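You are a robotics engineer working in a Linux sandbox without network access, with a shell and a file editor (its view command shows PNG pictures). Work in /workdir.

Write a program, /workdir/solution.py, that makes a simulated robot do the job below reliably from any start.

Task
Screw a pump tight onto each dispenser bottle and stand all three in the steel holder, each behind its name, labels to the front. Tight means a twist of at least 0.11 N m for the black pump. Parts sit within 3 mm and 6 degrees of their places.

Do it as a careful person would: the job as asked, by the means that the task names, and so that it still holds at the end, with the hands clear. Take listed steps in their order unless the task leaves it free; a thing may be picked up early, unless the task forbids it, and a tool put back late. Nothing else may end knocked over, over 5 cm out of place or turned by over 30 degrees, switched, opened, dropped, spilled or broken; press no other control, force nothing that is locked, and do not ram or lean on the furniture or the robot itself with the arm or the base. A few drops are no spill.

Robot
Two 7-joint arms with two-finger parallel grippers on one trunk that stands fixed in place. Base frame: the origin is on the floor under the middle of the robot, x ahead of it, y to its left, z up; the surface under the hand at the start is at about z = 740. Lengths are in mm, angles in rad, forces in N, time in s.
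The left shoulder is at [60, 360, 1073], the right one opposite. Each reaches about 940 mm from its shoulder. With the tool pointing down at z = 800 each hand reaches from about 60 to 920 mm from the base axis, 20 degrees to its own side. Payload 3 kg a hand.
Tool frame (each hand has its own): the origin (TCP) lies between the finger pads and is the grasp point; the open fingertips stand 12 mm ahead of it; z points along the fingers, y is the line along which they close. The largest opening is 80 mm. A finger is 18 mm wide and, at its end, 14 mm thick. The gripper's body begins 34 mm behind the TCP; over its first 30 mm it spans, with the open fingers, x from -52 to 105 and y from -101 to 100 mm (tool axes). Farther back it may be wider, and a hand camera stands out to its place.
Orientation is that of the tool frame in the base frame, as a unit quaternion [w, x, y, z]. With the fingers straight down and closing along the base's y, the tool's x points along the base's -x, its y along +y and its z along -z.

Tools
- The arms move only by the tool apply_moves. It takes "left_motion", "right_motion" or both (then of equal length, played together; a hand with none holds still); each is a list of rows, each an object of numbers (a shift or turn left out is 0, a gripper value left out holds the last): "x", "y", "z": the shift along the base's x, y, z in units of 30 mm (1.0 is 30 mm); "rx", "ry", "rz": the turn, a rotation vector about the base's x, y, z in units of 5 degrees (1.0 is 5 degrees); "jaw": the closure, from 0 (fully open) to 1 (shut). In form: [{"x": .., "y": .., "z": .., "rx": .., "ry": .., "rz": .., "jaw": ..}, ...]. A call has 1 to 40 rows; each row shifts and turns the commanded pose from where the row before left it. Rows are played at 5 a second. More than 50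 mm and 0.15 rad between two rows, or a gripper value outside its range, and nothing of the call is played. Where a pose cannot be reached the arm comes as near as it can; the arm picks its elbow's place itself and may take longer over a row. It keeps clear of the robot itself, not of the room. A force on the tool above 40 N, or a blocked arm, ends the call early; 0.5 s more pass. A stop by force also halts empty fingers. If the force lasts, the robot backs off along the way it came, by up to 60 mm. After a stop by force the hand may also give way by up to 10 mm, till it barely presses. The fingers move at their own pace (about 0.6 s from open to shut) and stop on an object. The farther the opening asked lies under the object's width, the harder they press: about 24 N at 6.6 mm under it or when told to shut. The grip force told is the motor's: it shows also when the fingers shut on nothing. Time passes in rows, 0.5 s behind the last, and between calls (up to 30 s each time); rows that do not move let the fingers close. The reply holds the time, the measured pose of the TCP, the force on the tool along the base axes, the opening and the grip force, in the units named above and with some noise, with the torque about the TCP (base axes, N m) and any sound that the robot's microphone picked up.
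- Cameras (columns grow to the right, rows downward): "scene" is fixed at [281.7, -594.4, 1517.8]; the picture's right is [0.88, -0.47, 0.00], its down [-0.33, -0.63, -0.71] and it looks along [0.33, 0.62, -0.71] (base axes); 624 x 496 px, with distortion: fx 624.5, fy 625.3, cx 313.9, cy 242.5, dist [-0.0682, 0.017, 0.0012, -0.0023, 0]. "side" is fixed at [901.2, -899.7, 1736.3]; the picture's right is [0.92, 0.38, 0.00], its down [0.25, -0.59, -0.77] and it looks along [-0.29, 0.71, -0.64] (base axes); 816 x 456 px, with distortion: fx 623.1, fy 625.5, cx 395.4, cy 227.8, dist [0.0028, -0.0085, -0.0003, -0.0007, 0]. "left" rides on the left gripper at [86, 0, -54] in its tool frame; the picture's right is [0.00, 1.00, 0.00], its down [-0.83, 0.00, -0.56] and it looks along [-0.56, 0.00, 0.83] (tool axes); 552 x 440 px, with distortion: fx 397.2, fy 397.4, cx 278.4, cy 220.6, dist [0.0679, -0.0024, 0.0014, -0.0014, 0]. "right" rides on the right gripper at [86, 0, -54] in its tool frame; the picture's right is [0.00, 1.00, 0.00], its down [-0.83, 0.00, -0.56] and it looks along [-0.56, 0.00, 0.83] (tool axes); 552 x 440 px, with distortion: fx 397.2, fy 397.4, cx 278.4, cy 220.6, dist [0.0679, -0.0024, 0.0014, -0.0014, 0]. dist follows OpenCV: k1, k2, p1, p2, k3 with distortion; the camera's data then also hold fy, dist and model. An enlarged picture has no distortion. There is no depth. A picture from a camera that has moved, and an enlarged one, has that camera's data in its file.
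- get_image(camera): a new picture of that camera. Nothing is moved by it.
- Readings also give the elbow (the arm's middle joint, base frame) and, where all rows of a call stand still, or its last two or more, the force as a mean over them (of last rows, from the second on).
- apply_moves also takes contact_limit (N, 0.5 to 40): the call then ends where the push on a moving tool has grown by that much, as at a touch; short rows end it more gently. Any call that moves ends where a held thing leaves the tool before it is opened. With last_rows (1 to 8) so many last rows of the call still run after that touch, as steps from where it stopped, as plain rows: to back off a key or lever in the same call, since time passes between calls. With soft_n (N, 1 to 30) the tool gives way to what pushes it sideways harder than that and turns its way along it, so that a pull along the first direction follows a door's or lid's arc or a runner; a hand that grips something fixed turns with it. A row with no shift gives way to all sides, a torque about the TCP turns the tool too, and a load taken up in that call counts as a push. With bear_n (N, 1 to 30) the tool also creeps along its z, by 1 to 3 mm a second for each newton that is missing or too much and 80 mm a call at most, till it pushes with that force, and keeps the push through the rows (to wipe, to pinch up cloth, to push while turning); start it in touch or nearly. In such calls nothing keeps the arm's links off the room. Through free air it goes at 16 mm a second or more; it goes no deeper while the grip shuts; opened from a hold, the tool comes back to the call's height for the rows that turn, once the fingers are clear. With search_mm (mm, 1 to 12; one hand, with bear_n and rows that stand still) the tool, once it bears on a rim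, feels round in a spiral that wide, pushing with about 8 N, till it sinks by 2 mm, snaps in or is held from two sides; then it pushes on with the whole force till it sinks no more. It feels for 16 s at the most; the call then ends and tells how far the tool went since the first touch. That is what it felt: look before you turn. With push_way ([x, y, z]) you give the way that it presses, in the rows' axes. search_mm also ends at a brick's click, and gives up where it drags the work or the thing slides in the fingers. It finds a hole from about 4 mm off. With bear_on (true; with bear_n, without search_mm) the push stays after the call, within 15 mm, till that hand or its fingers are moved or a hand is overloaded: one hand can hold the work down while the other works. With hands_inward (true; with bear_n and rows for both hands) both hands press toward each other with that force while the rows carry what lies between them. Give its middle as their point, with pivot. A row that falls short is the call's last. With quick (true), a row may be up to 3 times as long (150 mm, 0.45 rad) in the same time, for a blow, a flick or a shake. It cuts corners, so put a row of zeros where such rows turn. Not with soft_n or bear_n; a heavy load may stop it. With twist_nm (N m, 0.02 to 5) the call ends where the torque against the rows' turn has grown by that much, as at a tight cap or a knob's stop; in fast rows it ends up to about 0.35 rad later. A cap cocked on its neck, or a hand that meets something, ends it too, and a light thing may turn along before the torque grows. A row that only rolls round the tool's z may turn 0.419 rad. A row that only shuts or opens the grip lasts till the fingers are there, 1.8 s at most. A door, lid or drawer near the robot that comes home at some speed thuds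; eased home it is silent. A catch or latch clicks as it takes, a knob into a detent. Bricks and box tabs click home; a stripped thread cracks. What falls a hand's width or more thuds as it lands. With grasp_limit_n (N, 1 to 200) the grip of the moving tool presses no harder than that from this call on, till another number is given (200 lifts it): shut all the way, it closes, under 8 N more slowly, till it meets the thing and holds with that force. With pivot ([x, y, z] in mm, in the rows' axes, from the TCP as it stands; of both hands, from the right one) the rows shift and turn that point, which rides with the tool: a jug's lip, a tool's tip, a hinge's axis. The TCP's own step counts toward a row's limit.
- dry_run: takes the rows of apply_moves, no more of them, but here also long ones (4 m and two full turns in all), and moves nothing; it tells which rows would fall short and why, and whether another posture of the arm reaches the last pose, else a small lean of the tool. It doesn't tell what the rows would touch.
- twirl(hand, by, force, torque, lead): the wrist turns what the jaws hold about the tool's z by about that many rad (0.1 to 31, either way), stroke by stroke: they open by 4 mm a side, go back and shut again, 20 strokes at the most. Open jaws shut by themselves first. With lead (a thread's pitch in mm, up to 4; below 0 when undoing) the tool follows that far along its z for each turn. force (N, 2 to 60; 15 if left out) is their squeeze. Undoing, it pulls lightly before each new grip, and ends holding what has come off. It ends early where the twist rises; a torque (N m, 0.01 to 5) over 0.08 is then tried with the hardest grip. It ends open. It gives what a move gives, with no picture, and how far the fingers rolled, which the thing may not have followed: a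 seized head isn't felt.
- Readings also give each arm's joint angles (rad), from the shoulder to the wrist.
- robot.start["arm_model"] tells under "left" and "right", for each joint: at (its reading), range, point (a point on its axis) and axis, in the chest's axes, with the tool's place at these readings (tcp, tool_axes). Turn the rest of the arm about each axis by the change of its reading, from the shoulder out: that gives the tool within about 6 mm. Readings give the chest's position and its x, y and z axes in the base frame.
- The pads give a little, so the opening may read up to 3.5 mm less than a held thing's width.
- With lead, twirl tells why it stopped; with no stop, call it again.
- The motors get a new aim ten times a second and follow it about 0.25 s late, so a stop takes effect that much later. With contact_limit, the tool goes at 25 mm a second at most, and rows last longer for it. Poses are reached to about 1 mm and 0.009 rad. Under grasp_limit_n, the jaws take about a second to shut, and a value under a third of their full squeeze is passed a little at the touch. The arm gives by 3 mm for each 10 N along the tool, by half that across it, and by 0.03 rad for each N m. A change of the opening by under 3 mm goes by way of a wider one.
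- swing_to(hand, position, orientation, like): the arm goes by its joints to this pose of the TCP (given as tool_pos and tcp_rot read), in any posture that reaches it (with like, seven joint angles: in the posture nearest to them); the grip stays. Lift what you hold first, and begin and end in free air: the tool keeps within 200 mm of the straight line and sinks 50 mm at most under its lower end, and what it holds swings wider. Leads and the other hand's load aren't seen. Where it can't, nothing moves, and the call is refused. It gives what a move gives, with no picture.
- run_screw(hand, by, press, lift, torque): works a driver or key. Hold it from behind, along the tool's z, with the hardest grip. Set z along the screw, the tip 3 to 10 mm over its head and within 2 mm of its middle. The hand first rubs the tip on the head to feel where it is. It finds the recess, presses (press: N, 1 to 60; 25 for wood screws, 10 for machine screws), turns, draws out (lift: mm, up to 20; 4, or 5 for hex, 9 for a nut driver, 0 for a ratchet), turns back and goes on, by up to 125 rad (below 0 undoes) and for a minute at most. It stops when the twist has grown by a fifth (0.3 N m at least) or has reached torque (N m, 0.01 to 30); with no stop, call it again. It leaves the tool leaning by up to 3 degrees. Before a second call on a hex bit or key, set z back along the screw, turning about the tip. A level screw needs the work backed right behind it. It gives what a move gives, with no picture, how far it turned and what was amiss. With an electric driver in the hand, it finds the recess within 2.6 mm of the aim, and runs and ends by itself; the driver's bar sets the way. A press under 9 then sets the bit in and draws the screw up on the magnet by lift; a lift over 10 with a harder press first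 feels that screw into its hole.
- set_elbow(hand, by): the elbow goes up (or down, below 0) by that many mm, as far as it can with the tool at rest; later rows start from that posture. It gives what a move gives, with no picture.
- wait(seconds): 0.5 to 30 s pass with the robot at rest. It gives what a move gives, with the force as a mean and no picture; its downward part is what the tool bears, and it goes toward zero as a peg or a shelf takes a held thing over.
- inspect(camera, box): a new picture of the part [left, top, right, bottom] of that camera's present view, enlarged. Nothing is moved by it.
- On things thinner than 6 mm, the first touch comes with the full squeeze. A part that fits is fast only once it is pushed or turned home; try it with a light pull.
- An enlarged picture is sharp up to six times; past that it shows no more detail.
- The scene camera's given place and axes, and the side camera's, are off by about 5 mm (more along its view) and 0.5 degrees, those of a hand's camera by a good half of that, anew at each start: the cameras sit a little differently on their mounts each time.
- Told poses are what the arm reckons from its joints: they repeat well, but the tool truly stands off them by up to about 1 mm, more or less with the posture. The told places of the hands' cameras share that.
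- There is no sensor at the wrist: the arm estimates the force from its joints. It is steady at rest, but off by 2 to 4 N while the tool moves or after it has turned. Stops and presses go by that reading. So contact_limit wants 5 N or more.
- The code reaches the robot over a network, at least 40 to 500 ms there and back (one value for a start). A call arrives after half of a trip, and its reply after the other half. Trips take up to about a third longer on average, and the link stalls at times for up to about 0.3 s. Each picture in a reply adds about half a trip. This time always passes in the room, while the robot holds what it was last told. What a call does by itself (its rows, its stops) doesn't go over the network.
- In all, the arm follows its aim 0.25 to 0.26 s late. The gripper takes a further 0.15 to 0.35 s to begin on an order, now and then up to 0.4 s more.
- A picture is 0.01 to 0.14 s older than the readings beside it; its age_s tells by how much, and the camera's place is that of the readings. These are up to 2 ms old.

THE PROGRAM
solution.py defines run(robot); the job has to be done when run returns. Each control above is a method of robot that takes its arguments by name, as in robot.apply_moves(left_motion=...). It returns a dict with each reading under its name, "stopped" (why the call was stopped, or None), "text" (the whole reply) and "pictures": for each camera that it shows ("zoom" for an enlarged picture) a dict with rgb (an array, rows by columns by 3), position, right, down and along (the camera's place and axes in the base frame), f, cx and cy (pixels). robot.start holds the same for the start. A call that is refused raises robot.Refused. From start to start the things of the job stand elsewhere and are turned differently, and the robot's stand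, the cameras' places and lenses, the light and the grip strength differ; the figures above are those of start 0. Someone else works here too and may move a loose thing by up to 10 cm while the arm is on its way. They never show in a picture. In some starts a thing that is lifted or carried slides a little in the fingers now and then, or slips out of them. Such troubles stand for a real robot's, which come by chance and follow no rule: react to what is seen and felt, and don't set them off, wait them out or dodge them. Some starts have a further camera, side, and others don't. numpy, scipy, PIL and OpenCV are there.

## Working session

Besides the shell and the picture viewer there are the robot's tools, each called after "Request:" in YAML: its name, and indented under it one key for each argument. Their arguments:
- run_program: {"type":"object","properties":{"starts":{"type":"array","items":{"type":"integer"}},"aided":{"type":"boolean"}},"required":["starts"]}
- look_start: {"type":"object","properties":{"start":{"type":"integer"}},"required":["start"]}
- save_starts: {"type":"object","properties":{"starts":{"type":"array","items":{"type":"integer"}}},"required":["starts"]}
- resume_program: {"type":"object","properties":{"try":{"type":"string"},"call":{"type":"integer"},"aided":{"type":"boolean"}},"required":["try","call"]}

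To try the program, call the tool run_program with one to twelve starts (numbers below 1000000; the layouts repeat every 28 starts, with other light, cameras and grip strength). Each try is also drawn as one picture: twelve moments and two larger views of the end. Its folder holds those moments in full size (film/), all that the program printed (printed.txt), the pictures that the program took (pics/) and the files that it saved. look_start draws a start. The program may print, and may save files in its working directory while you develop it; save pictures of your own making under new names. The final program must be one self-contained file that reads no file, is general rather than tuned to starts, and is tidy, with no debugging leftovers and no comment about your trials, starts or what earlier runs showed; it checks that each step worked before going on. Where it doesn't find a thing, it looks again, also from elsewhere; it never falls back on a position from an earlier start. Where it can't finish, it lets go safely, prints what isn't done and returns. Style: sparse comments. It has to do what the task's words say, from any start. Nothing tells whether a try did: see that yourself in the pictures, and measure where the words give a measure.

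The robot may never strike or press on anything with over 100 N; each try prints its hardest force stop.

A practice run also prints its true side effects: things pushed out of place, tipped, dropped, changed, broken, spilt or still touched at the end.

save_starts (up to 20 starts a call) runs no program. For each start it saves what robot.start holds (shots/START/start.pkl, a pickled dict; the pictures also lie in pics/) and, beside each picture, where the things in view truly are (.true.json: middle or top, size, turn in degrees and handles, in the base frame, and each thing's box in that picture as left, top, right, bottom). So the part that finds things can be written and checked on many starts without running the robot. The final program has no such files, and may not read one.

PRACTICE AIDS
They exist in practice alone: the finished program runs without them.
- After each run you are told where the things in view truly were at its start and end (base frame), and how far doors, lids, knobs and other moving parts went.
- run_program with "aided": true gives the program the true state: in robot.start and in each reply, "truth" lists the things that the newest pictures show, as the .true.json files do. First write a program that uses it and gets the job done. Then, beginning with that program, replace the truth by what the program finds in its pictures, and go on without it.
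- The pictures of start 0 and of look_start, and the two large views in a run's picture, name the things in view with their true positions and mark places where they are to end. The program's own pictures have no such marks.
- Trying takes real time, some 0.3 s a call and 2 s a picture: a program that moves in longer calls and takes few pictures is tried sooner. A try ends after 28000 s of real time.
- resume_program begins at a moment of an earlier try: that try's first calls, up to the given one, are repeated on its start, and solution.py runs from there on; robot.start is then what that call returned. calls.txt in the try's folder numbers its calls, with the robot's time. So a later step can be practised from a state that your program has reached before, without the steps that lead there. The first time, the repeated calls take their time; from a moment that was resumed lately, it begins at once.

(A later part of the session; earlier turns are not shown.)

```bash
cd /workdir/dev; cat p6_job.py; cat dbg.py trace.py lg.sh mk.sh
```

```text
# ---------------------------------------------------------------- the job

STATIONS = (((480, 370), 1270, 180, 26), ((630, 370), 1220, 180, 14), ((590, 80), 1220, 180, 14), ((480, 80), 1270, 180, 26))
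MORE_STATIONS = (((440, 440), 1130, 180, 38), ((690, 400), 1090, 0, 12), ((660, 100), 1090, 0, 12), ((430, 130), 1130, 180, 38))
MOST_STEPS, MOST_SETBACKS = 45, 6
TIGHT, TURNING_GRIP = 0.11, 30
HOLDS, HOLD_RISE = [Grasp(59, 51.5, yaw, 90) for yaw in range(-150, 31, 12)], 170.0
BACK_OFF = shift(z=-35)
ON_NECK = freedom((X, Y, 8 * Z))
HANDY = shift(520, -120)
PUMP_LIFT, NECK_RIM = TUBE_LENGTH + 20, BOTTLE_HEIGHT - THREAD_START


class Job(Handler):
    def __init__(self, robot):
        super().__init__(robot)
        self.brought = None

    def survey(self):
        """Looks over the whole table, and again from elsewhere if something is not found."""
        views = []
        for stations in (STATIONS, MORE_STATIONS):
            for hand in self.hands:
                self.park(self.other(hand))
                for (x, y), z, yaw, lean in stations:
                    self.travel(hand, over((x, hand.side * y), z, yaw * DEG, lean * DEG))
                    hand.open()
                    views.append(hand.look())
            self.park(self.right)
            try:
                self.scene.update(views)
            except Trouble:
                if stations is MORE_STATIONS:
                    raise
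            else:
                if not self.scene.missing():
                    return

    def true_up(self, hand):
        parts = [part for part in self.scene.bottles + self.scene.pumps if part.place is not None and part.standing]
        costs = [self.rate(hand, self.circuit(hand, part)).max() + (part.shape is PUMP) for part in parts]
        if np.isfinite(min(costs, default=np.inf)):
            self.look_round(hand, parts[np.argmin(costs)])
            self.park(hand)

    def read_holder(self):
        holder = self.scene.holder
        for spread, flip in itertools.product(((0, -0.3, 0.3), (0.6, 0.9), (-0.6, -0.9)), (0, np.pi)):
            place = holder.place @ turn(flip * Z)
            try:
                hand = self.look_from(self.hands, apply(place, (0, -36, 20)), bearing(-place[:, 1]) + np.array(spread),
                                      (55, 62, 69, 76), (300, 240))
            except Trouble:
                continue
            self.scene.names = read_names(place, hand.look())
            self.park(hand)
            if self.scene.names:
                holder.place = place
                return
        raise Trouble("the names on the holder could not be read")

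    def carry(self, part, grasps, targets, rise=CARRY, onto=None, rim=0.0):
        """Moves a part to the handiest of the targets; returns the hand that did, or None if there is no way."""
        way = self.plan(part, grasps, targets, (HOVER, max(HOVER, rise))) if len(targets) else None
        if not way:
            return None
        hand, grasp, target = way
        self.take(hand, part, grasp)
        target = target @ inverse(part.frame) @ part.place
        self.lift(hand, *(HOVER, 20) if self.scene.floor(part) > TABLE else (CARRY,))
        self.bring(hand, target, rise)
        if onto:
            relative = inverse(onto.place) @ target
            self.sight(hand, onto, least=0.2)
            target = onto.place @ relative
        self.feed(hand, target, rim)
        part.place = target
        hand.open(grasp.opening)
        hand.move(hand.aim @ shift(z=-50), raised(hand.aim @ shift(z=-50), HOVER - 50), speed=100)
        return hand

    def hold(self, bottle, spot):
        """What it costs to screw a pump on at a spot, and the left hand's best grasp there."""
        left, right = self.hands
        turning = raised(np.array(self.circuit(right, Part(BOTTLE, "", pose(spot)))), -44)
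        cost = self.rate(right, turning, 46, PUMP_LIFT + 15, bottle).max()
        if np.isinf(cost):
            return cost, None
        goals = np.array([pose(spot) @ grasp.tool for grasp in HOLDS])
        costs = cost + self.rate(left, goals @ BACK_OFF, 80, HOLD_RISE, bottle)
        usable = np.flatnonzero(np.isfinite(costs))
        if len(usable):
            costs[usable] = np.maximum(costs[usable], cost + self.rate(left, goals[usable], 80, 0, bottle))
            at_rack = [over(hook[:2, 3], hook[2, 3] + 70, np.pi) for hook in self.scene.hooks()]
            working = right.arm.natural(np.vstack([at_rack] + [raised(turning[1:3], z) for z in (0, 50, 100, 150)]))[0]
            above = left.arm.natural(raised(goals[usable] @ BACK_OFF, HOLD_RISE))[0]
            holding = left.arm.solve(goals[usable], above)[0]
            for k, posture in zip(usable, holding):
                gap = self.clearance(right, working, 46, bottle, posture).min()
                costs[k] += 40 / min(gap, 50) if gap > 14 else np.inf
        return costs.min(), HOLDS[costs.argmin()]

    def work_spots(self, bottle):
        """The places where one hand can hold the bottle while the other turns, the best first."""
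        scene, found = self.scene, []
        spots = scene.free_spots(bottle, 55)
        lengths = sum(np.linalg.norm(spots - part.place[:3, 3], axis=1) for part in (bottle, scene.rack))
        extras = lengths / 400 + 150 / scene.inside_edge(spots)
        for k in np.argsort(extras):
            cost = self.hold(bottle, spots[k])[0] if len(found) < 24 else np.inf
            if np.isfinite(cost):
                found.append((cost + extras[k], k))
        return [pose(spots[k]) for _, k in sorted(found)]

    def bring_to_work(self, bottle):
        """Stands a bottle on a work spot or, failing that, anywhere."""
        best = self.work_spots(bottle)
        anywhere = [] if bottle.standing and not bottle.tight else map(pose, self.scene.free_spots(bottle, 55)[::3])
        choices = best[:2], best[2::2], anywhere
        if not any(self.carry(bottle, grasps_for(bottle), all_round(choice)) for choice in choices):
            self.lay_handy(bottle)

    def hang_up(self, pump):
        """Hangs a lying pump in the rack, where it can be taken from above."""
        scene = self.scene
        hooks = [raised(hook, 8) for hook in scene.hooks()
                 if all(apart(hook, other.place) > 20 for other in scene.pumps if other.standing)]
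        if not self.carry(pump, grasps_for(pump), all_round(hooks, 15), PUMP_LIFT):
            self.lay_handy(pump)

    def lay_handy(self, part):
        """Lays a part that can't be set upright from where it lies in the open, its top toward the robot."""
        resting = lying(COLLAR_RADIUS) @ shift(z=40) if part.shape is PUMP else lying(BOTTLE_RADIUS) @ shift(z=-85)
        for room in (150, 125, 100) if not part.standing else ():
            spots = [upright(spot, 3) for spot in self.scene.free_spots(part, room)[::2]]
            spots = sorted((spot for spot in spots if apart(spot, part.place) > 60), key=lambda s: apart(s, HANDY))
            places = [spot @ turn(yaw * DEG * Z) @ resting for spot in spots for yaw in (180, 145, 215)]
            if any(self.carry(part, flat_grasps(part), choice) for choice in (places[:12], places[12:])):
                return
        raise Trouble(f"there is no way to move the {part.name}")

    def steady(self, bottle, grasp):
        """The left hand takes hold of a standing bottle while the right one watches."""
        left, right, foot = self.left, self.right, bottle.place[:3, 3]
        opposite = bearing(grasp.tool[:, 2]) + np.array([0, -0.5, 0.5, -1, 1, -1.4, 1.4])
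        left.open()
        self.park(right)
        goal = pose(foot) @ grasp.tool
        self.travel(left, raised(goal @ BACK_OFF, HOLD_RISE))
        self.look_from([right], foot + 90 * Z, opposite, (42, 50), (380,))
        self.sight(right, bottle, freedom((2 * X, 2 * Y)), 0.35)
        if np.linalg.norm(bottle.place[:3, 3] - foot) > 4:
            raise Trouble(f"the {bottle.name} bottle has moved")
        left.move(raised(goal @ BACK_OFF, 90), speed=80)
        if left.lower(goal @ BACK_OFF) > 3:
            raise Trouble("the left hand met something")
        left.way_out = [goal @ BACK_OFF, raised(goal @ BACK_OFF, HOLD_RISE)]
        left.move(goal, speed=40)
        left.settle(goal)
        if abs(left.shut() - grasp.width) > 4:
            raise Trouble(f"the fingers missed the {bottle.name} bottle")
        options = [over(foot, TABLE + 235, side) for side in opposite]
        self.travel(right, options[np.argmin(self.rate(right, options))])
        self.sight(right, bottle, least=0.35)

    def room_to_turn(self, posture):
        arm = self.right.arm
        return (arm.high[6] - posture[..., 6] if arm.roll_sign > 0 else posture[..., 6] - arm.low[6]) - 0.3

    def turning_grasps(self, place):
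        """The grasps on a pump from which the wrist can go on turning, the best first."""
        grasps = collar_grasps(0)
        postures, slack = self.right.arm.natural([place @ grasp.tool for grasp in grasps])
        rooms = self.room_to_turn(postures) * (slack > 0.1)
        return [grasps[k] for k in np.lexsort((-rooms, [grasp.cost for grasp in grasps])) if rooms[k] > 0.5]

    def take_collar(self, pump):
        grasps = self.turning_grasps(pump.place)
        if not grasps:
            raise Trouble("the pump is out of reach")
        self.take(self.right, pump, grasps[0], ON_NECK, TURNING_GRIP)
        self.right.load = None

    def fetch_pump(self, seat):
        """Takes a pump from the rack and brings its tube into the bottle."""
        right = self.right
        for pump in sorted((pump for pump in self.scene.pumps if pump.standing), key=lambda p: apart(p.place, seat)):
            way = self.plan(pump, self.turning_grasps(seat), [raised(seat, 60)], (PUMP_LIFT, 95), [right])
            if way:
                break
        else:
            raise Trouble("no pump can be taken from the rack")
        self.take(right, pump, way[1])
        self.lift(right, PUMP_LIFT)
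        self.bring(right, seat, PUMP_LIFT + 8)
        self.feed(right, seat, NECK_RIM)
        self.scene.pumps.remove(pump)
        return pump

    def twist(self):
        """The twist between the two hands; only its changes tell anything."""
        return (self.right.read("torque")[2] - self.left.read("torque")[2]) / 2

    def stroke(self, bottle, pump):
        """Turns the pump until it holds back or the wrist is at its end, lets go and returns the twist it bore."""
        right = self.right
        room, snug, twists = self.room_to_turn(right.joints), right.opening, []
        while room > 3 * DEG:
            angle = min(room, np.clip(THREAD_TURN - 30 * DEG - bottle.turned, 6 * DEG, 150 * DEG))
            room, bottle.turned = room - angle, bottle.turned + angle
            right.move(right.aim @ shift(z=THREAD_LEAD * angle) @ turn(angle * Z))
            snug, twists = min(snug, right.opening), twists[-7:] + [self.twist()]
            # Fingers that slip ride up on the collar's corners.
            if angle < 7 * DEG and (right.opening > snug + 0.45 or twists[-1] > min(twists) + 0.35):
                break
        held, borne = right.pose @ right.grip, self.twist()
        pump.place = upright(pump.place[:2, 3], held[2, 3], yaw_of(held))
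        right.open(46)
        return borne - self.twist()

    def fit_pump(self, bottle, hold):
        """Screws a pump tight onto a bottle, its spout over the label."""
        right = self.right
        views = self.look_round(right, bottle)
        if bottle.shape is BOTTLE:
            label = read_label(bottle, views)
            self.steady(bottle, hold)
            pump, bottle.turned = self.fetch_pump(bottle.place @ shift(z=THREAD_START) @ turn(label * Z)), 0.0
        else:
            place = fit(PUMP_TOP, bottle.place @ shift(z=THREAD_START), views, ON_NECK, (10, 8, 6, 4, 2))
            pump = Part(PUMP, "pump", fit(PUMP_TOP, spout_turned(place, views), views, STANDING))
            self.steady(bottle, hold)
            self.take_collar(pump)
        right.load, pump.place = None, right.pose @ right.grip
        bottle.shape, bottle.place = DISPENSER, upright(bottle.place[:2, 3], TABLE, yaw_of(pump.place))
        on_rim = pump.place[2, 3] > TABLE + THREAD_START + NECK_RIM / 2
        right.play([{}] * 8, bear_n=8, **{"search_mm": 4} if on_rim else {})
        right.aim = right.pose
        for _ in range(9):
            twist = self.stroke(bottle, pump)
            right.move(raised(right.aim, HOVER), speed=100)
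            if twist > 1.8 * TIGHT:
                self.sight(right, pump, ON_NECK)
                bottle.tight = pump.place[2, 3] < TABLE + THREAD_SEAT + 2
            if bottle.tight:
                return self.let_go()
            self.take_collar(pump)
        raise Trouble("the pump did not come tight")

    def examine(self, bottle):
        """Looks at a finished dispenser from all sides, and tells whether it stands right in the holder."""
        costs = [self.rate(hand, self.circuit(hand, bottle)).max() for hand in self.hands]
        if np.isfinite(min(costs)):
            hand = self.hands[np.argmin(costs)]
            views = self.look_round(hand, bottle)
            if bottle.label is None:
                bottle.label = read_label(bottle, views)
            self.park(hand)
        if bottle.label is not None:
            step, spin = difference(self.scene.hole(bottle), bottle.place @ turn(bottle.label * Z))
            bottle.checked = np.linalg.norm(step) < 5 and np.linalg.norm(spin) < 3.5 * DEG
        return bottle.checked

    def stand(self, bottle):
        """Stands a finished dispenser behind its name, its label to the front."""
        if self.examine(bottle):
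            return
        targets = [] if bottle.label is None else [self.scene.hole(bottle) @ turn(-bottle.label * Z)]
        hand = self.carry(bottle, grasps_for(bottle), targets, HOVER, self.scene.holder, HOLDER_HEIGHT - HOLDER_FLOOR)
        if not hand:
            return self.bring_to_work(bottle)
        self.sight(hand, bottle, least=0.3)
        self.sight(hand, self.scene.holder, least=0.2)
        self.park(hand)
        self.examine(bottle)

    def advance(self, bottle):
        """Takes the next step with a bottle."""
        if bottle.place is None:
            raise Trouble(f"the {bottle.name} bottle was not found")
        if not bottle.standing:
            return self.bring_to_work(bottle)
        if bottle.tight:
            return self.stand(bottle)
        if bottle.shape is BOTTLE and not any(pump.standing for pump in self.scene.pumps):
            if not self.scene.pumps:
                raise Trouble("no pump was found")
            return self.hang_up(self.scene.pumps[0])
        cost, hold = self.hold(bottle, bottle.place[:3, 3])
        if cost < (np.inf if bottle is self.brought or bottle.shape is DISPENSER else 8):
            return self.fit_pump(bottle, hold)
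        self.bring_to_work(bottle)
        self.brought = bottle

    def let_go(self):
        """Puts back what the hands hold and brings them clear."""
        for hand in (self.right, self.left):
            if hand.load and hand.opening > 2:
                with contextlib.suppress(Trouble, self.robot.Refused):
                    self.travel(hand, hand.way_back[0])
                    hand.lower(hand.way_back[1])
            hand.open(hand.opening + 16 if hand.opening < 36 else 46 if hand.opening < 48 else 80)
            way, hand.way_out = hand.way_out, []
            hand.go(*way or [raised(hand.aim, np.clip(1000 - hand.aim[2, 3], 0, 160))], speed=80)
            with contextlib.suppress(Trouble, self.robot.Refused):
                self.park(hand)

    def to_do(self):
        """The unfinished bottles: one that is begun first, then the one nearest to the middle."""
        return sorted((bottle for bottle in self.scene.bottles if not bottle.checked),
                      key=lambda b: (b.setbacks // 3, b.shape is BOTTLE, b is not self.brought,
                                     np.inf if b.place is None else b.place[1, 3]))

    def work(self):
        for _ in range(MOST_STEPS):
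            bottle = (self.to_do() or self.scene.bottles)[0]
            try:
                self.survey()
                bottle = (self.to_do() or [None])[0]
                if not bottle or bottle.setbacks >= MOST_SETBACKS:
                    return
                self.variety = bottle.setbacks
                for hand in self.hands:
                    if hand.doubt == 1:
                        self.true_up(hand)
                if not self.scene.names:
                    self.read_holder()
                self.advance(bottle)
                bottle.setbacks = 0
            except (Trouble, self.robot.Refused) as trouble:
                print(f"Trying again: {trouble}.")
                bottle.setbacks += 1
                self.brought = self.brought if bottle.setbacks < 2 else None
                self.let_go()


def run(robot):
    job = Job(robot)
    job.work()
    for bottle in job.to_do():
        print(f"Not done: the {bottle.name} bottle "
              + ("does not stand right in the holder." if bottle.tight else "has no tight pump and is not in the holder."))

import sys as _sys, pickle as _pickle, time as _time
def T(rd,n): return [t for t in rd['truth'] if n in t['name']]
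_DATA=[]; TAG=['']; TRUTH={}
_vi=View.__init__
def _vinit(self,picture,hand):
    _vi(self,picture,hand); self.n=len(_DATA)
    p={k:v for k,v in picture.items() if k!='rgb'}; p['jpg']=cv2.imencode('.png',picture['rgb'])[1]
    p['mount']=hand.mount; p['truth']=SPY.truth; _DATA.append((TAG[0],hand.name,p,hand.pose,hand.opening))
View.__init__=_vinit
class Spy:
    def __init__(s,r): s._r=r; s.start=r.start; s.Refused=r.Refused; s.n=0; s.t=0; s.truth=[]
    def __getattr__(s,k):
        def f(**a):
            s.n+=1; r=getattr(s._r,k)(**a); s.t=r.get('time_s',s.t)
            s.truth=r.get('truth',[])
            for t in s.truth if 'exp' in globals() else []: TRUTH[(t['name'],tuple(t['centre']))]=t
            x=[x[:160] for x in r['text'].split('\n') if any(w in x for w in('heard','leant','struck','left the','slid'))]
            if r['stopped'] or x: print(f'      #{s.n} t={s.t} {k} stopped:',str(r['stopped'])[:110],x)
            return r
        return f
_run=globals().get('run')
def run(robot):
    global SPY
    so=_sys.stdout; _sys.stdout=open('log.txt','w',buffering=1)
    np.set_printoptions(precision=2,suppress=True,linewidth=200)
    robot=SPY=Spy(robot)
    try:
        if 'exp' in globals():
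            rd=dict(robot.start); exp(robot,rd,Hand(robot,'left',rd),Hand(robot,'right',rd))
        else: _run(robot)
    except Exception:
        import traceback; traceback.print_exc(file=_sys.stdout)
    _pickle.dump((_DATA,list(TRUTH.values())),open('data.pkl','wb'))
    _sys.stdout=so

def _f(a):
    if isinstance(a,Hand): return a.name[0].upper()
    if isinstance(a,Part): return a.name[:7]+('*' if a.shape is DISPENSER else '')+(_f(a.place) if a.place is not None else '?')
    if isinstance(a,Grasp): return f'G(z{a.tool[2,3]:.0f} yaw{bearing(a.tool[:,1])/DEG+90:.0f} lean{np.arctan2(a.tool[2,0],-a.tool[2,2])/DEG:.0f})'
    if isinstance(a,np.ndarray) and a.shape==(4,4) and abs(a[2,2])<.1: return f'({a[0,3]:.1f},{a[1,3]:.1f},{a[2,3]:.1f} ax{bearing(a[:,2])/DEG:.1f} roll{bearing(-a[2])/DEG:.0f})'
    if isinstance(a,np.ndarray) and a.shape==(4,4): return f'({a[0,3]:.1f},{a[1,3]:.1f},{a[2,3]:.1f} {yaw_of(a)/DEG:.1f}'+(f' t{np.arccos(min(1,abs(a[2,2])))/DEG:.1f})' if abs(a[2,2])<.99999 else ')')
    if isinstance(a,(list,tuple)): return '['+','.join(_f(x) for x in a)+']' if len(a)<4 else f'[{len(a)}]'
    if isinstance(a,(float,np.floating)): return f'{a:.2f}'
    if isinstance(a,(str,int,bool,type(None))): return str(a)
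    if isinstance(a,np.ndarray) and a.size==1: return f'{a.item():.2f}'
    return '.'
_depth=[0]
def _wrap(cls,name,after=None,pre=True):
    f=getattr(cls,name)
    def g(self,*a,**k):
        ind=' '*_depth[0]
        if pre: print(f'{ind}{name} #{SPY.n} v{len(_DATA)}',*[_f(x) for x in a])
        _depth[0]+=1; t0=_time.process_time()
        try: r=f(self,*a,**k)
        finally: _depth[0]-=1
        if after: print(f'{ind}{name}=>',after(self,r,*a),f'{_time.process_time()-t0:.0f}s' if _time.process_time()-t0>3 else '')
        return r
    setattr(cls,name,g)
def _tr(p):
    c=[t for t in SPY.truth if p.name[:5] in t['name']]
    if not c or p.place is None: return ''
    t=min(c,key=lambda t:np.linalg.norm(t['centre']-p.place[:3,3])); return f"TRUE{[int(x) for x in t['centre']]} {t['yaw']:.0f} t{t['tilt']}"
_sup=support; _last=[0]
def support(*a,**k):
    _last[0]=_sup(*a,**k); return _last[0]
_Ti=Trouble.__init__
def _tinit(s,m): _Ti(s,m); print(f'!! #{SPY.n} v{len(_DATA)} sup {_last[0]:.2f}',m)
Trouble.__init__=_tinit
for n in 'true_up read_holder bring_to_work hang_up steady fetch_pump fit_pump stand let_go lay_handy'.split(): _wrap(Job,n)
_wrap(Scene,'update',lambda s,r,v:f'v{v[0].n}-{v[-1].n} '+' '.join(_f(p) for p in s.parts)+str(s.missing() or ''),False)
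_wrap(Job,'plan',lambda s,r,*a:_f(r),False)
_wrap(Job,'sight',lambda s,r,h,p,*a:f'v{len(_DATA)-1} {_f(p)} {_last[0]:.2f} {_tr(p)}',False)
_wrap(Job,'look_round',lambda s,r,h,p:f'v{len(_DATA)-4} {_f(p)} {_last[0]:.2f} {_tr(p)} mount {h.mount[:3,3]}',False)
_wrap(Job,'check_grip',lambda s,r,h,*a:f'#{SPY.n} v{len(_DATA)-1} grip{_f(h.grip)} {_f(h.load)} w{h.opening} {_tr(h.load)}',False)
_wrap(Job,'feed',lambda s,r,h,t,*a:f'#{SPY.n} {_f(h.pose@h.grip)} for {_f(t)}',False)
_sk=Hand.sink
def _sink(s,z,*a):
    r=_sk(s,z,*a)
    if r>3: print(f'    landed #{SPY.n} {r:.1f} at {s.pose[:3,3]}',_tr(s.load))
    return r
Hand.sink=_sink
MOST_STEPS=16
_tw=Job.twist; _tws=[]
def _twist(s):
    r=_tw(s); _tws.append(f'{r:.2f}/{s.right.opening}'); return r
Job.twist=_twist
def _aft(s,r,b,p):
    o=f'#{SPY.n} {r:.2f} {b.turned/DEG:.0f} z{s.right.pose[2,3]:.1f} gf{s.left.read("grip_force")} '+' '.join(_tws[-10:]); _tws.clear(); return o
_wrap(Job,'stroke',_aft,False)
_rl=read_label
def read_label(p,v):
    r=_rl(p,v); print(f'  label {wrap(r+yaw_of(p.place))/DEG:.1f} rel {r/DEG:.1f}'); return r
_pl=Hand.play
def _play(s,rows,**k):
    r=_pl(s,rows,**k); a,b=difference(s.aim,s.pose)
    if not r and (np.linalg.norm(a)>3 or np.linalg.norm(b)>1.7*DEG): print(f'      off #{SPY.n} {s.name}',a,b/DEG,s.joints)
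    return r
Hand.play=_play
#!/bin/bash
# compact log
grep -v -e "^Trying again" -e "^update" -e "set_down" -e "force on the tool changed" -e "^let_go" -e "^true_up" -e "^read_holder" "$@" | sed -e 's/; the commanded pose.*//' -e 's/,740.0//g' | cut -c1-170
cd /workdir; cat dev/p[0-9]_*.py dev/dbg.py dev/trace.py > solution.py; python -m pyflakes solution.py 2>/dev/null; python -c "import solution"
```

```bash
cd /workdir; grep -n -a "#6[5-9][0-9]" runs/026_start11/log.txt | cut -c1-230 | head -40; echo; sed -n 668,686p runs/026_start11/calls.txt | cut -c1-250
```

```text
139: stroke=> #675 0.41 791 z893.0 gf40.8 0.20/30.8 0.36/30.6 0.46/30.8 0.41/31.0 0.39/31.0 0.32/30.8 0.39/30.6 0.55/30.8 0.55/30.8 0.14/45.8 
140:      #676 t=1326.2 apply_moves stopped: stopped in row 4 (right hand): the force on the tool passed its limit at 45 N (the readings are from after the []
141:!! #676 v145 sup 0.79 the right hand did not get through: stopped in row 4 (right hand): the force on the tool passed its limit at 45 N (the readings are from after the stop); the commanded pose is now the measured one
143:let_go #676 v145
144:      #677 t=1328.0 apply_moves stopped: stopped in row 5 (right hand): the force on the tool passed its limit at 40 N (the readings are from after the []
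145:      #678 t=1329.4 apply_moves stopped: stopped in row 2 (right hand): the force on the tool passed its limit at 41 N (the readings are from after the []
146:!! #678 v145 sup 0.79 the right hand did not get through: stopped in row 2 (right hand): the force on the tool passed its limit at 41 N (the readings are from after the stop); the commanded pose is now the measured one
147:      off #679 left [  1.74 -15.62  35.83] [-4.44 -3.28 -0.88] [-0.17  0.79  0.25  2.05  1.33  1.54  0.27]
148:      #680 t=1334.4 apply_moves stopped: stopped in row 14 (left hand): the force on the tool passed its limit at 48 N (the readings are from after the []
149:      #682 t=1340.5 swing_to stopped: None ['heard: thud, thud']

668 1316.5 s apply_moves
669 1317.7 s apply_moves
670 1318.7 s apply_moves
671 1319.9 s apply_moves
672 1320.9 s apply_moves
673 1322.0 s apply_moves
674 1323.1 s apply_moves
675 1324.6 s apply_moves
676 1326.2 s apply_moves
677 1328.0 s apply_moves
678 1329.4 s apply_moves
679 1330.9 s apply_moves
680 1334.4 s apply_moves
681 1337.2 s swing_to
682 1340.5 s swing_to
683 1342.8 s swing_to
684 1343.1 s get_image
685 1345.0 s swing_to
686 1345.3 s get_image
```

```bash
cd /workdir; for s in 0 1 2 3 4 5 6 9 11 19 22 26; do echo "== $s"; grep -a -e '^!!' -e 'stopped' -e 'Traceback' runs/026_start$s/log.txt | grep -v "force on the tool changed" | cut -c1-150; done
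```

```text
== 0
      #50 t=141.2 apply_moves stopped: stopped in row 4 (left hand): the held thing left the tool; the commanded pose is now the measured one ['stoppe
!! #50 v20 sup 0.93 the left hand did not get through: stopped in row 4 (left hand): the held thing left the tool; the commanded pose is now the measu
Trying again: the left hand did not get through: stopped in row 4 (left hand): the held thing left the tool; the commanded pose is now the measured on
      #561 t=1008.6 swing_to stopped: stopped (right hand): the held thing left the tool; the commanded pose is now the measured one ['heard: thud', '
!! #561 v134 sup 0.86 the right arm did not get through: stopped (right hand): the held thing left the tool; the commanded pose is now the measured on
Trying again: the right arm did not get through: stopped (right hand): the held thing left the tool; the commanded pose is now the measured one.
!! #625 v155 sup 0.90 there is no place to look from
!! #668 v164 sup 0.90 there is no place to look from
!! #708 v173 sup 0.89 there is no place to look from
      #749 t=1352.9 apply_moves stopped: stopped in row 1 (right hand): the held thing left the tool; the commanded pose is now the measured one ['sto
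!! #749 v182 sup 0.90 the right hand did not get through: stopped in row 1 (right hand): the held thing left the tool; the commanded pose is now the m
Trying again: the right hand did not get through: stopped in row 1 (right hand): the held thing left the tool; the commanded pose is now the measured 
== 1
== 2
== 3
      #50 t=155.2 apply_moves stopped: stopped in row 4 (left hand): the held thing left the tool; the commanded pose is now the measured one ['stoppe
!! #50 v20 sup 0.94 the left hand did not get through: stopped in row 4 (left hand): the held thing left the tool; the commanded pose is now the measu
Trying again: the left hand did not get through: stopped in row 4 (left hand): the held thing left the tool; the commanded pose is now the measured on
      #655 t=1406.1 apply_moves stopped: stopped in row 8 (right hand): the held thing left the tool; the commanded pose is now the measured one ['sto
!! #655 v160 sup 0.86 the right hand did not get through: stopped in row 8 (right hand): the held thing left the tool; the commanded pose is now the m
Trying again: the right hand did not get through: stopped in row 8 (right hand): the held thing left the tool; the commanded pose is now the measured 
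== 4
== 5
!! #494 v123 sup 0.87 there is no place to look from
!! #536 v132 sup 0.79 there is no place to look from
== 6
      #290 t=539.4 apply_moves stopped: stopped in row 9 (left hand): the held thing left the tool; the commanded pose is now the measured one ['stopp
!! #290 v73 sup 0.91 the left hand did not get through: stopped in row 9 (left hand): the held thing left the tool; the commanded pose is now the meas
Trying again: the left hand did not get through: stopped in row 9 (left hand): the held thing left the tool; the commanded pose is now the measured on
== 9
== 11
      #676 t=1326.2 apply_moves stopped: stopped in row 4 (right hand): the force on the tool passed its limit at 45 N (the readings are from after th
!! #676 v145 sup 0.79 the right hand did not get through: stopped in row 4 (right hand): the force on the tool passed its limit at 45 N (the readings 
Trying again: the right hand did not get through: stopped in row 4 (right hand): the force on the tool passed its limit at 45 N (the readings are from
      #677 t=1328.0 apply_moves stopped: stopped in row 5 (right hand): the force on the tool passed its limit at 40 N (the readings are from after th
      #678 t=1329.4 apply_moves stopped: stopped in row 2 (right hand): the force on the tool passed its limit at 41 N (the readings are from after th
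!! #678 v145 sup 0.79 the right hand did not get through: stopped in row 2 (right hand): the force on the tool passed its limit at 41 N (the readings 
      #680 t=1334.4 apply_moves stopped: stopped in row 14 (left hand): the force on the tool passed its limit at 48 N (the readings are from after th
      #682 t=1340.5 swing_to stopped: None ['heard: thud, thud']
== 19
== 22
== 26
      #568 t=1205.3 apply_moves stopped: stopped in row 1 (right hand): the held thing left the tool; the commanded pose is now the measured one ['sto
!! #568 v134 sup 0.86 the right hand did not get through: stopped in row 1 (right hand): the held thing left the tool; the commanded pose is now the m
Trying again: the right hand did not get through: stopped in row 1 (right hand): the held thing left the tool; the commanded pose is now the measured 
      #649 t=1389.7 apply_moves stopped: stopped in row 7 (left hand): the held thing left the tool; the commanded pose is now the measured one ['stop
!! #649 v153 sup 0.85 the left hand did not get through: stopped in row 7 (left hand): the held thing left the tool; the commanded pose is now the mea
Trying again: the left hand did not get through: stopped in row 7 (left hand): the held thing left the tool; the commanded pose is now the measured on
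      #682 t=1474.3 apply_moves stopped: stopped in row 4 (right hand): the held thing left the tool; the commanded pose is now the measured one ['sto
!! #682 v162 sup 0.97 the right hand did not get through: stopped in row 4 (right hand): the held thing left the tool; the commanded pose is now the m
Trying again: the right hand did not get through: stopped in row 4 (right hand): the held thing left the tool; the commanded pose is now the measured 
!! #878 v206 sup 0.96 the conditioner slipped out of the fingers
      #879 t=1894.3 apply_moves stopped: stopped in row 1 (left hand): the held thing left the tool; the commanded pose is now the measured one ['stop
```

```bash
cd /workdir; sed -n 118,175p runs/026_start11/log.txt | cut -c1-260; cat dev/lib.py
```

```text
  label 17.7 rel 16.8
 steady #564 v137 conditi(514.4,124.0,740.0 0.9) G(z59 yaw258 lean90)
  sight=> v137 conditi(514.8,124.8,740.0 0.9) 0.95 TRUE[515, 124, 816] 19 t0 
  sight=> v138 conditi(514.7,124.0,740.0 0.9) 0.93 TRUE[515, 124, 816] 19 t0 
 fetch_pump #578 v139 (514.7,124.0,883.3 17.7)
  plan=> [R,G(z16 yaw-60 lean0),(514.7,124.0,943.3 17.7)] 
  sight=> v139 pump(503.6,-341.5,875.0 145.2) 0.72 TRUE[511, -333, 834] 142 t0 
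  check_grip=> #595 v140 grip(-0.9,-0.7,15.4 -60.0 t0.5) pump(513.9,124.1,1036.7 17.3 t0.5) w30.2 TRUE[517, 112, 996] 14 t0 
      #608 t=1198.0 apply_moves stopped: stopped in row 5 (right hand): the force on the tool changed by as much as was asked; the commanded pose now l []
      #609 t=1199.5 apply_moves stopped: stopped in row 3 (right hand): the force on the tool changed by as much as was asked; the commanded pose now l []
    landed #609 3.3 at [514.9 123.3 898.5] TRUE[518, 113, 842] 14 t0
  feed=> #609 (514.8,124.3,883.1 17.8) for (514.7,124.0,883.3 17.7) 
 stroke=> #613 0.12 185 z896.9 gf40.9 0.24/30.2 0.39/30.2 0.39/30.2 0.28/46.2 
      off #614 right [-0.51  0.01 -4.16] [-0.12  0.07 -0.19] [ 1.06  0.48 -0.28  1.72  0.14  0.96  1.56]
 sight=> v141 pump(515.7,126.2,883.0 -167.6) 0.73 TRUE[514, 136, 841] -173 t1 
 stroke=> #625 0.05 339 z896.9 gf41.2 0.32/30.8 0.35/30.8 0.35/30.8 0.30/45.8 
 sight=> v142 pump(515.3,126.4,880.7 38.5) 0.79 TRUE[521, 115, 840] 34 t1 
 stroke=> #634 0.03 519 z894.6 gf41.2 0.34/30.6 0.30/30.6 0.30/30.6 0.27/45.6 
 sight=> v143 pump(514.1,124.3,879.0 -141.6) 0.71 TRUE[509, 133, 838] -148 t0 
 stroke=> #649 0.04 701 z893.4 gf40.9 0.20/30.8 0.29/30.8 0.36/30.8 0.33/30.8 0.33/30.8 0.28/45.8 
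 sight=> v144 pump(514.6,124.5,877.6 36.7) 0.79 TRUE[521, 114, 837] 31 t0 
 stroke=> #675 0.41 791 z893.0 gf40.8 0.20/30.8 0.36/30.6 0.46/30.8 0.41/31.0 0.39/31.0 0.32/30.8 0.39/30.6 0.55/30.8 0.55/30.8 0.14/45.8 
      #676 t=1326.2 apply_moves stopped: stopped in row 4 (right hand): the force on the tool passed its limit at 45 N (the readings are from after the []
!! #676 v145 sup 0.79 the right hand did not get through: stopped in row 4 (right hand): the force on the tool passed its limit at 45 N (the readings are from after the stop); the commanded pose is now the measured one
Trying again: the right hand did not get through: stopped in row 4 (right hand): the force on the tool passed its limit at 45 N (the readings are from after the stop); the commanded pose is now the measured one.
let_go #676 v145
      #677 t=1328.0 apply_moves stopped: stopped in row 5 (right hand): the force on the tool passed its limit at 40 N (the readings are from after the []
      #678 t=1329.4 apply_moves stopped: stopped in row 2 (right hand): the force on the tool passed its limit at 41 N (the readings are from after the []
!! #678 v145 sup 0.79 the right hand did not get through: stopped in row 2 (right hand): the force on the tool passed its limit at 41 N (the readings are from after the stop); the commanded pose is now the measured one
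      off #679 left [  1.74 -15.62  35.83] [-4.44 -3.28 -0.88] [-0.17  0.79  0.25  2.05  1.33  1.54  0.27]
      #680 t=1334.4 apply_moves stopped: stopped in row 14 (left hand): the force on the tool passed its limit at 48 N (the readings are from after the []
      #682 t=1340.5 swing_to stopped: None ['heard: thud, thud']
update=> v145-152 holder(497.9,-31.5,740.0 17.3) rack(487.6,-404.1,740.0 75.7) leaflet(721.2,-35.5,740.0 -90.9) shampoo*(421.3,-56.5,747.0 15.6) conditi*(672.1,-477.3,766.3 ax130.9 roll-142) shower *(575.2,-6.6,747.0 26.1) 15s
bring_to_work #701 v153 conditi*(672.1,-477.3,766.3 ax130.9 roll-142)
 plan=> None 
 plan=> None 
 plan=> None 
 lay_handy #701 v153 conditi*(672.1,-477.3,766.3 ax130.9 roll-142)
  plan=> [R,G(z75 yaw180 lean-90),(503.0,200.5,769.0 ax-145.0 roll-0)] 
  sight=> v153 conditi*(671.0,-476.4,766.3 ax130.8 roll-148) 0.93 TRUE[621, -420, 766] -139 t90 
  check_grip=> #715 v153 grip(75.5,0.0,2.9 ax-179.9 roll32) conditi*(502.6,200.4,818.6 ax-145.1 roll-148) w51.5 TRUE[441, 157, 818] -55 t90 
  feed=> #718 (502.1,201.2,766.2 ax-145.1 roll-148) for (503.0,200.5,769.0 ax-145.0 roll-148) 
update=> v154-161 holder(498.4,-31.2,740.0 17.4) rack(487.6,-404.3,740.0 75.8) leaflet(721.2,-35.5,740.0 -90.9) shampoo*(421.3,-56.6,747.0 15.6) conditi*(502.8,204.2,766.5 ax-144.9 roll-145) shower *(575.3,-7.0,747.0 26.5) 
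bring_to_work #740 v162 conditi*(502.8,204.2,766.5 ax-144.9 roll-145)
 plan=> [R,G(z89 yaw0 lean75),(486.7,124.1,740.0 0.0)] 
 sight=> v162 conditi*(501.9,204.3,766.5 ax-145.2 roll-113) 0.89 TRUE[439, 160, 766] -55 t90 
 check_grip=> #754 v162 grip(-85.1,-0.4,27.0 -96.4 t74.9) conditi*(486.4,124.3,790.1 113.1) w51.3 TRUE[487, 124, 867] 153 t0 
      #757 t=1515.2 apply_moves stopped: stopped in row 8 (right hand): the force on the tool changed by as much as was asked; the commanded pose now l []
      #758 t=1516.7 apply_moves stopped: stopped in row 2 (right hand): the force on the tool changed by as much as was asked; the commanded pose now l []
 feed=> #758 (487.0,124.4,739.6 113.2) for (486.7,124.1,740.0 113.2) 
update=> v163-170 holder(497.9,-31.5,740.0 17.3) rack(487.5,-404.1,740.0 75.7) leaflet(721.2,-35.5,740.0 -90.9) shampoo*(421.2,-56.6,747.0 15.8) conditi*(488.4,124.8,740.0 153.6) shower *(575.3,-6.7,747.0 26.2) 
fit_pump #780 v171 conditi*(488.4,124.8,740.0 153.6) G(z59 yaw258 lean90)
 look_round=> v171 conditi*(487.2,124.9,740.0 152.7) 0.92 TRUE[488, 124, 816] 153 t0 mount [2.87 1.92 2.76] 
 steady #788 v175 conditi*(487.2,124.9,740.0 152.7) G(z59 yaw258 lean90)
  sight=> v175 conditi*(487.1,124.5,740.0 152.7) 0.95 TRUE[488, 124, 816] 153 t0 
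  sight=> v176 conditi*(487.4,125.2,740.0 152.7) 0.95 TRUE[488, 125, 816] 153 t0 
 sight=> v177 pump(487.5,125.1,877.1 152.7) 0.83 TRUE[493, 134, 837] 153 t0 
 stroke=> #820 0.35 839 z892.3 gf41.6 0.12/30.6 0.16/31.0 0.14/31.0 0.23/31.0 0.16/30.8 0.28/30.4 0.27/30.8 0.18/31.0 0.18/31.0 -0.17/46.0 
import pickle,glob,os,sys,time
for f in sorted(glob.glob('/workdir/dev/p[0-9]_*.py')): exec(compile(open(f).read(),f,'exec'))
np.set_printoptions(precision=2,suppress=True,linewidth=200)
class FH:
    def __init__(s,n): s.name=n; s.mount=np.eye(4)
def load(d,only=None):
    data,truth=pickle.load(open(f'{d}/data.pkl','rb')); H={n:FH(n) for n in('left','right')}; V=[]
    for i,(tag,n,pic,P,w) in enumerate(data):
        if only is not None and i not in only and tag not in only: continue
        if 'jpg' in pic: pic['rgb']=cv2.imdecode(pic['jpg'],1)
        H[n].pose,H[n].opening=P,w; H[n].mount=pic.get('mount',np.eye(4)); v=View(pic,H[n]); v.truth=pic.get('truth'); v.tag=tag; v.n=i; V.append(v)
    return V,truth,H
def img(a): return np.ascontiguousarray(np.clip(np.nan_to_num(a-6),0,255).astype('u1')[...,::-1])
def tt(truth,n): return [t for t in truth if n in t['name']]
def plane(v,Tm,xs,ys,res,grid=10):
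    a,b=np.meshgrid(np.arange(*xs,res),np.arange(*ys,res)); im=img(v.colours(apply(Tm,np.stack([a,b,0*a],-1)))); o=im.copy()
    if grid:
        for g in range(xs[0],xs[1],grid): x=int((g-xs[0])/res); cv2.line(o,(x,0),(x,2000),(0,255,255),1); cv2.putText(im,str(g),(x,10),0,.33,(0,0,255))
        for g in range(ys[0],ys[1],grid): x=int((g-ys[0])/res); cv2.line(o,(0,x),(2000,x),(0,255,255),1); cv2.putText(im,str(g),(0,x),0,.33,(0,0,255))
    return cv2.addWeighted(im,.8,o,.2,0)
def tile(ims,W=1900,out='/workdir/dev/m.jpg'):
    rows=[[]]
    for i in ims:
        if sum(j.shape[1] for j in rows[-1])+i.shape[1]>W: rows.append([])
        rows[-1].append(i)
    R=[]
    W=max(sum(j.shape[1] for j in r) for r in rows)
    for r in rows:
        c=np.zeros((max(i.shape[0] for i in r),W,3),'u1'); x=0
        for i in r: c[:i.shape[0],x:x+i.shape[1]]=i; x+=i.shape[1]
        R.append(c)
    cv2.imwrite(out,np.vstack(R),[cv2.IMWRITE_JPEG_QUALITY,92])

def draw(v,items,k=1,crop=None):
    im=cv2.resize(img(v.image),None,fx=k,fy=k,interpolation=cv2.INTER_CUBIC); U=[]
    for shape,P in items:
        pts,n=shape.edges(v,P); uv=(v.project(apply(P,pts))+.5)*k-.5; U.append(uv)
        for u in uv: cv2.circle(im,tuple(np.int32(np.clip(u,-5000,5000)*16)),10,(0,0,255),-1,cv2.LINE_AA,4)
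    if crop:
        U=np.vstack(U); a=np.maximum(U.min(0)-crop,0).astype(int); b=(U.max(0)+crop).astype(int); im=im[a[1]:b[1],a[0]:b[0]]
    return im
def tpose(t):
    if 'pump' in t['name']: return upright(t['centre'],875,t['yaw']*DEG)@shift(y=11)
    if 'leaf' in t['name']: return upright(t['centre'],740,t['yaw']*DEG)@shift(y=-96)
    return upright(t['centre'],740,t['yaw']*DEG)
def err(a,b): s,r=difference(a,b); return np.r_[s,r/DEG]
def calib(V,tr):
    return fit(HOLDER,tpose(tt(tr,'holder')[0]),[v for v in V if v.tag in('holder','survey')],STANDING,(8,6,4,3,2,1.5,1,1),True)
```

```bash
cd /workdir; for s in 0 1 2 3 4 5 6 9 11 19 22 26; do grep -a 'stroke=>' runs/026_start$s/log.txt | awk -v s=$s '$3>0.13 || $4>725 {printf "%s ",s; $1="";$2="";$5="";$6=""; print}' | cut -c1-150; done
```

```text
0   0.16 739   -0.10/30.6 -0.07/30.6 0.02/30.6 0.05/30.6 0.13/30.6 0.06/30.9 0.16/30.9 0.11/31.2 0.11/31.2 -0.06/45.9
0   0.23 769   0.10/30.9 0.22/30.6 0.21/30.6 0.11/30.9 0.05/31.2 0.05/31.2 -0.18/45.9
0   0.25 738   0.04/30.6 0.09/30.6 0.05/30.6 0.13/30.6 0.17/30.6 0.17/30.9 0.18/30.9 0.05/31.2 0.05/31.2 -0.20/45.9
1   0.42 724   0.05/30.4 0.10/30.4 0.11/30.4 0.13/30.4 0.29/30.4 0.24/30.4 0.48/30.6 0.48/30.6 0.06/46.5
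1   0.44 726   0.01/30.4 0.05/30.4 0.07/30.4 0.05/30.4 0.08/30.4 0.14/30.4 0.44/30.6 0.44/30.6 0.00/46.5
1   0.15 713   -0.02/30.4 -0.07/30.4 -0.06/30.4 -0.02/30.4 0.04/30.4 0.06/30.4 0.06/30.4 -0.09/46.5
1   0.52 731   0.00/30.4 0.32/30.6 0.37/30.8 0.37/30.8 -0.15/45.8
2   0.35 732   0.01/30.4 0.01/30.4 0.08/30.4 0.12/30.4 0.23/30.4 0.21/30.4 0.31/30.6 0.37/30.9 0.37/30.9 0.02/45.7
2   0.54 726   -0.02/30.3 0.14/30.3 0.17/30.3 0.10/30.3 0.28/30.3 0.28/30.3 0.51/30.4 0.51/30.4 -0.03/46.4
2   0.17 78   0.12/30.3 0.12/30.3 -0.05/46.2
2   0.42 732   0.13/30.4 0.14/30.4 0.06/30.4 0.20/30.4 0.25/30.4 0.21/30.4 0.33/30.8 0.48/30.9 0.48/30.9 0.06/45.7
3   0.34 732   0.10/30.4 0.07/30.4 0.12/30.4 0.17/30.4 0.27/30.4 0.26/30.4 0.33/30.7 0.33/31.0 0.33/31.0 -0.00/45.9
3   0.39 732   -0.00/30.4 0.04/30.4 0.08/30.4 0.05/30.4 0.19/30.4 0.17/30.4 0.22/30.7 0.35/31.0 0.35/31.0 -0.04/45.9
3   0.39 732   0.03/30.4 -0.01/30.4 -0.07/30.4 -0.00/30.4 0.10/30.4 0.07/30.4 0.15/30.7 0.33/31.0 0.33/31.0 -0.06/45.9
4   0.27 732   0.04/30.6 0.10/30.6 0.04/30.6 0.19/30.6 0.16/30.6 0.28/30.6 0.28/30.8 0.40/31.1 0.40/31.1 0.14/46.0
4   0.26 720   -0.09/30.6 0.01/30.6 -0.12/30.6 -0.03/30.6 0.15/30.6 0.31/30.6 0.31/30.6 0.05/46.5
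4   0.41 726   -0.01/30.6 -0.10/30.6 -0.05/30.6 0.22/30.6 0.15/30.6 0.18/30.6 0.39/30.6 0.39/30.6 -0.02/45.8
5   0.41 726   -0.19/30.4 -0.18/30.4 -0.14/30.4 -0.08/30.4 -0.08/30.4 -0.11/30.4 0.17/30.7 0.17/30.7 -0.24/45.8
5   0.54 726   -0.22/30.3 -0.29/30.3 -0.24/30.3 -0.14/30.3 -0.08/30.3 -0.03/30.3 0.30/30.6 0.30/30.6 -0.25/45.6
5   0.46 726   -0.09/30.4 -0.12/30.4 -0.08/30.4 -0.01/30.4 -0.10/30.4 0.05/30.4 0.23/30.7 0.23/30.7 -0.23/45.8
6   0.33 732   0.03/30.4 -0.01/30.4 0.01/30.4 0.13/30.4 0.24/30.4 0.27/30.4 0.33/30.8 0.35/30.8 0.35/30.8 0.02/46.0
6   0.20 738   -0.07/30.8 -0.03/30.8 -0.01/30.8 -0.00/30.8 -0.05/30.4 0.03/30.8 0.04/30.8 0.10/31.2 0.10/31.2 -0.10/46.0
6   0.38 732   -0.04/30.8 0.01/30.8 0.07/30.8 0.11/30.8 0.08/30.4 0.07/30.4 0.17/30.8 0.32/30.8 0.32/30.8 -0.07/46.0
9   0.51 726   0.06/30.4 0.07/30.4 0.07/30.4 0.10/30.4 0.21/30.4 0.29/30.4 0.50/30.4 0.50/30.4 -0.01/46.5
9   0.44 726   -0.07/30.4 0.04/30.4 0.02/30.4 0.02/30.4 0.05/30.4 0.20/30.4 0.34/30.7 0.34/30.7 -0.10/45.6
9   0.14 193   -0.12/30.4 -0.05/30.4 -0.05/30.4 -0.19/46.2
9   0.54 726   -0.04/30.4 0.00/30.4 -0.03/30.4 -0.05/30.4 0.01/30.4 0.06/30.4 0.33/30.7 0.33/30.7 -0.21/45.6
11   0.29 786   0.16/31.0 0.30/30.8 0.38/30.6 0.33/31.0 0.32/31.0 0.34/31.0 0.40/30.6 0.52/30.8 0.52/30.8 0.22/45.6
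11   0.31 724   0.28/30.8 0.33/30.8 0.48/30.8 0.46/30.8 0.57/30.8 0.59/30.8 0.61/31.0 0.61/31.0 0.30/46.0
11   0.41 791   0.20/30.8 0.36/30.6 0.46/30.8 0.41/31.0 0.39/31.0 0.32/30.8 0.39/30.6 0.55/30.8 0.55/30.8 0.14/45.8
11   0.35 839   0.12/30.6 0.16/31.0 0.14/31.0 0.23/31.0 0.16/30.8 0.28/30.4 0.27/30.8 0.18/31.0 0.18/31.0 -0.17/46.0
19   0.50 726   -0.02/30.3 -0.05/30.3 0.00/30.3 -0.03/30.3 0.06/30.3 0.07/30.3 0.32/30.6 0.32/30.6 -0.18/45.6
19   0.34 726   0.01/30.9 0.00/30.9 0.04/30.9 0.10/30.9 0.17/30.9 0.18/30.9 0.38/30.9 0.38/30.9 0.03/45.9
19   0.41 726   -0.08/30.6 -0.03/30.6 0.05/30.6 0.08/30.6 0.12/30.6 0.07/30.6 0.34/30.9 0.34/30.9 -0.07/45.6
22   0.47 732   0.12/30.4 0.14/30.4 0.17/30.4 0.24/30.4 0.36/30.4 0.40/30.4 0.47/30.8 0.51/30.8 0.51/30.8 0.04/45.8
22   0.47 732   0.01/30.4 -0.02/30.4 0.14/30.4 0.11/30.4 0.17/30.4 0.18/30.4 0.27/30.8 0.41/30.8 0.41/30.8 -0.06/45.8
22   0.23 313   0.25/30.4 0.15/30.4 0.15/30.4 -0.08/46.2
22   0.32 726   0.03/30.4 0.13/30.4 0.20/30.4 0.21/30.4 0.24/30.4 0.34/30.4 0.44/30.4 0.44/30.4 0.12/46.4
26   0.36 730   0.14/30.4 0.10/30.4 0.15/30.4 0.36/30.7 0.35/31.1 0.35/31.1 -0.01/46.0
26   0.29 726   -0.09/30.4 -0.03/30.4 0.00/30.4 0.05/30.4 0.11/30.4 0.10/30.4 0.26/30.9 0.26/30.9 -0.03/45.8
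26   0.52 726   0.10/30.4 0.12/30.4 0.16/30.4 0.21/30.4 0.21/30.4 0.35/30.4 0.58/30.4 0.58/30.4 0.06/46.4
```

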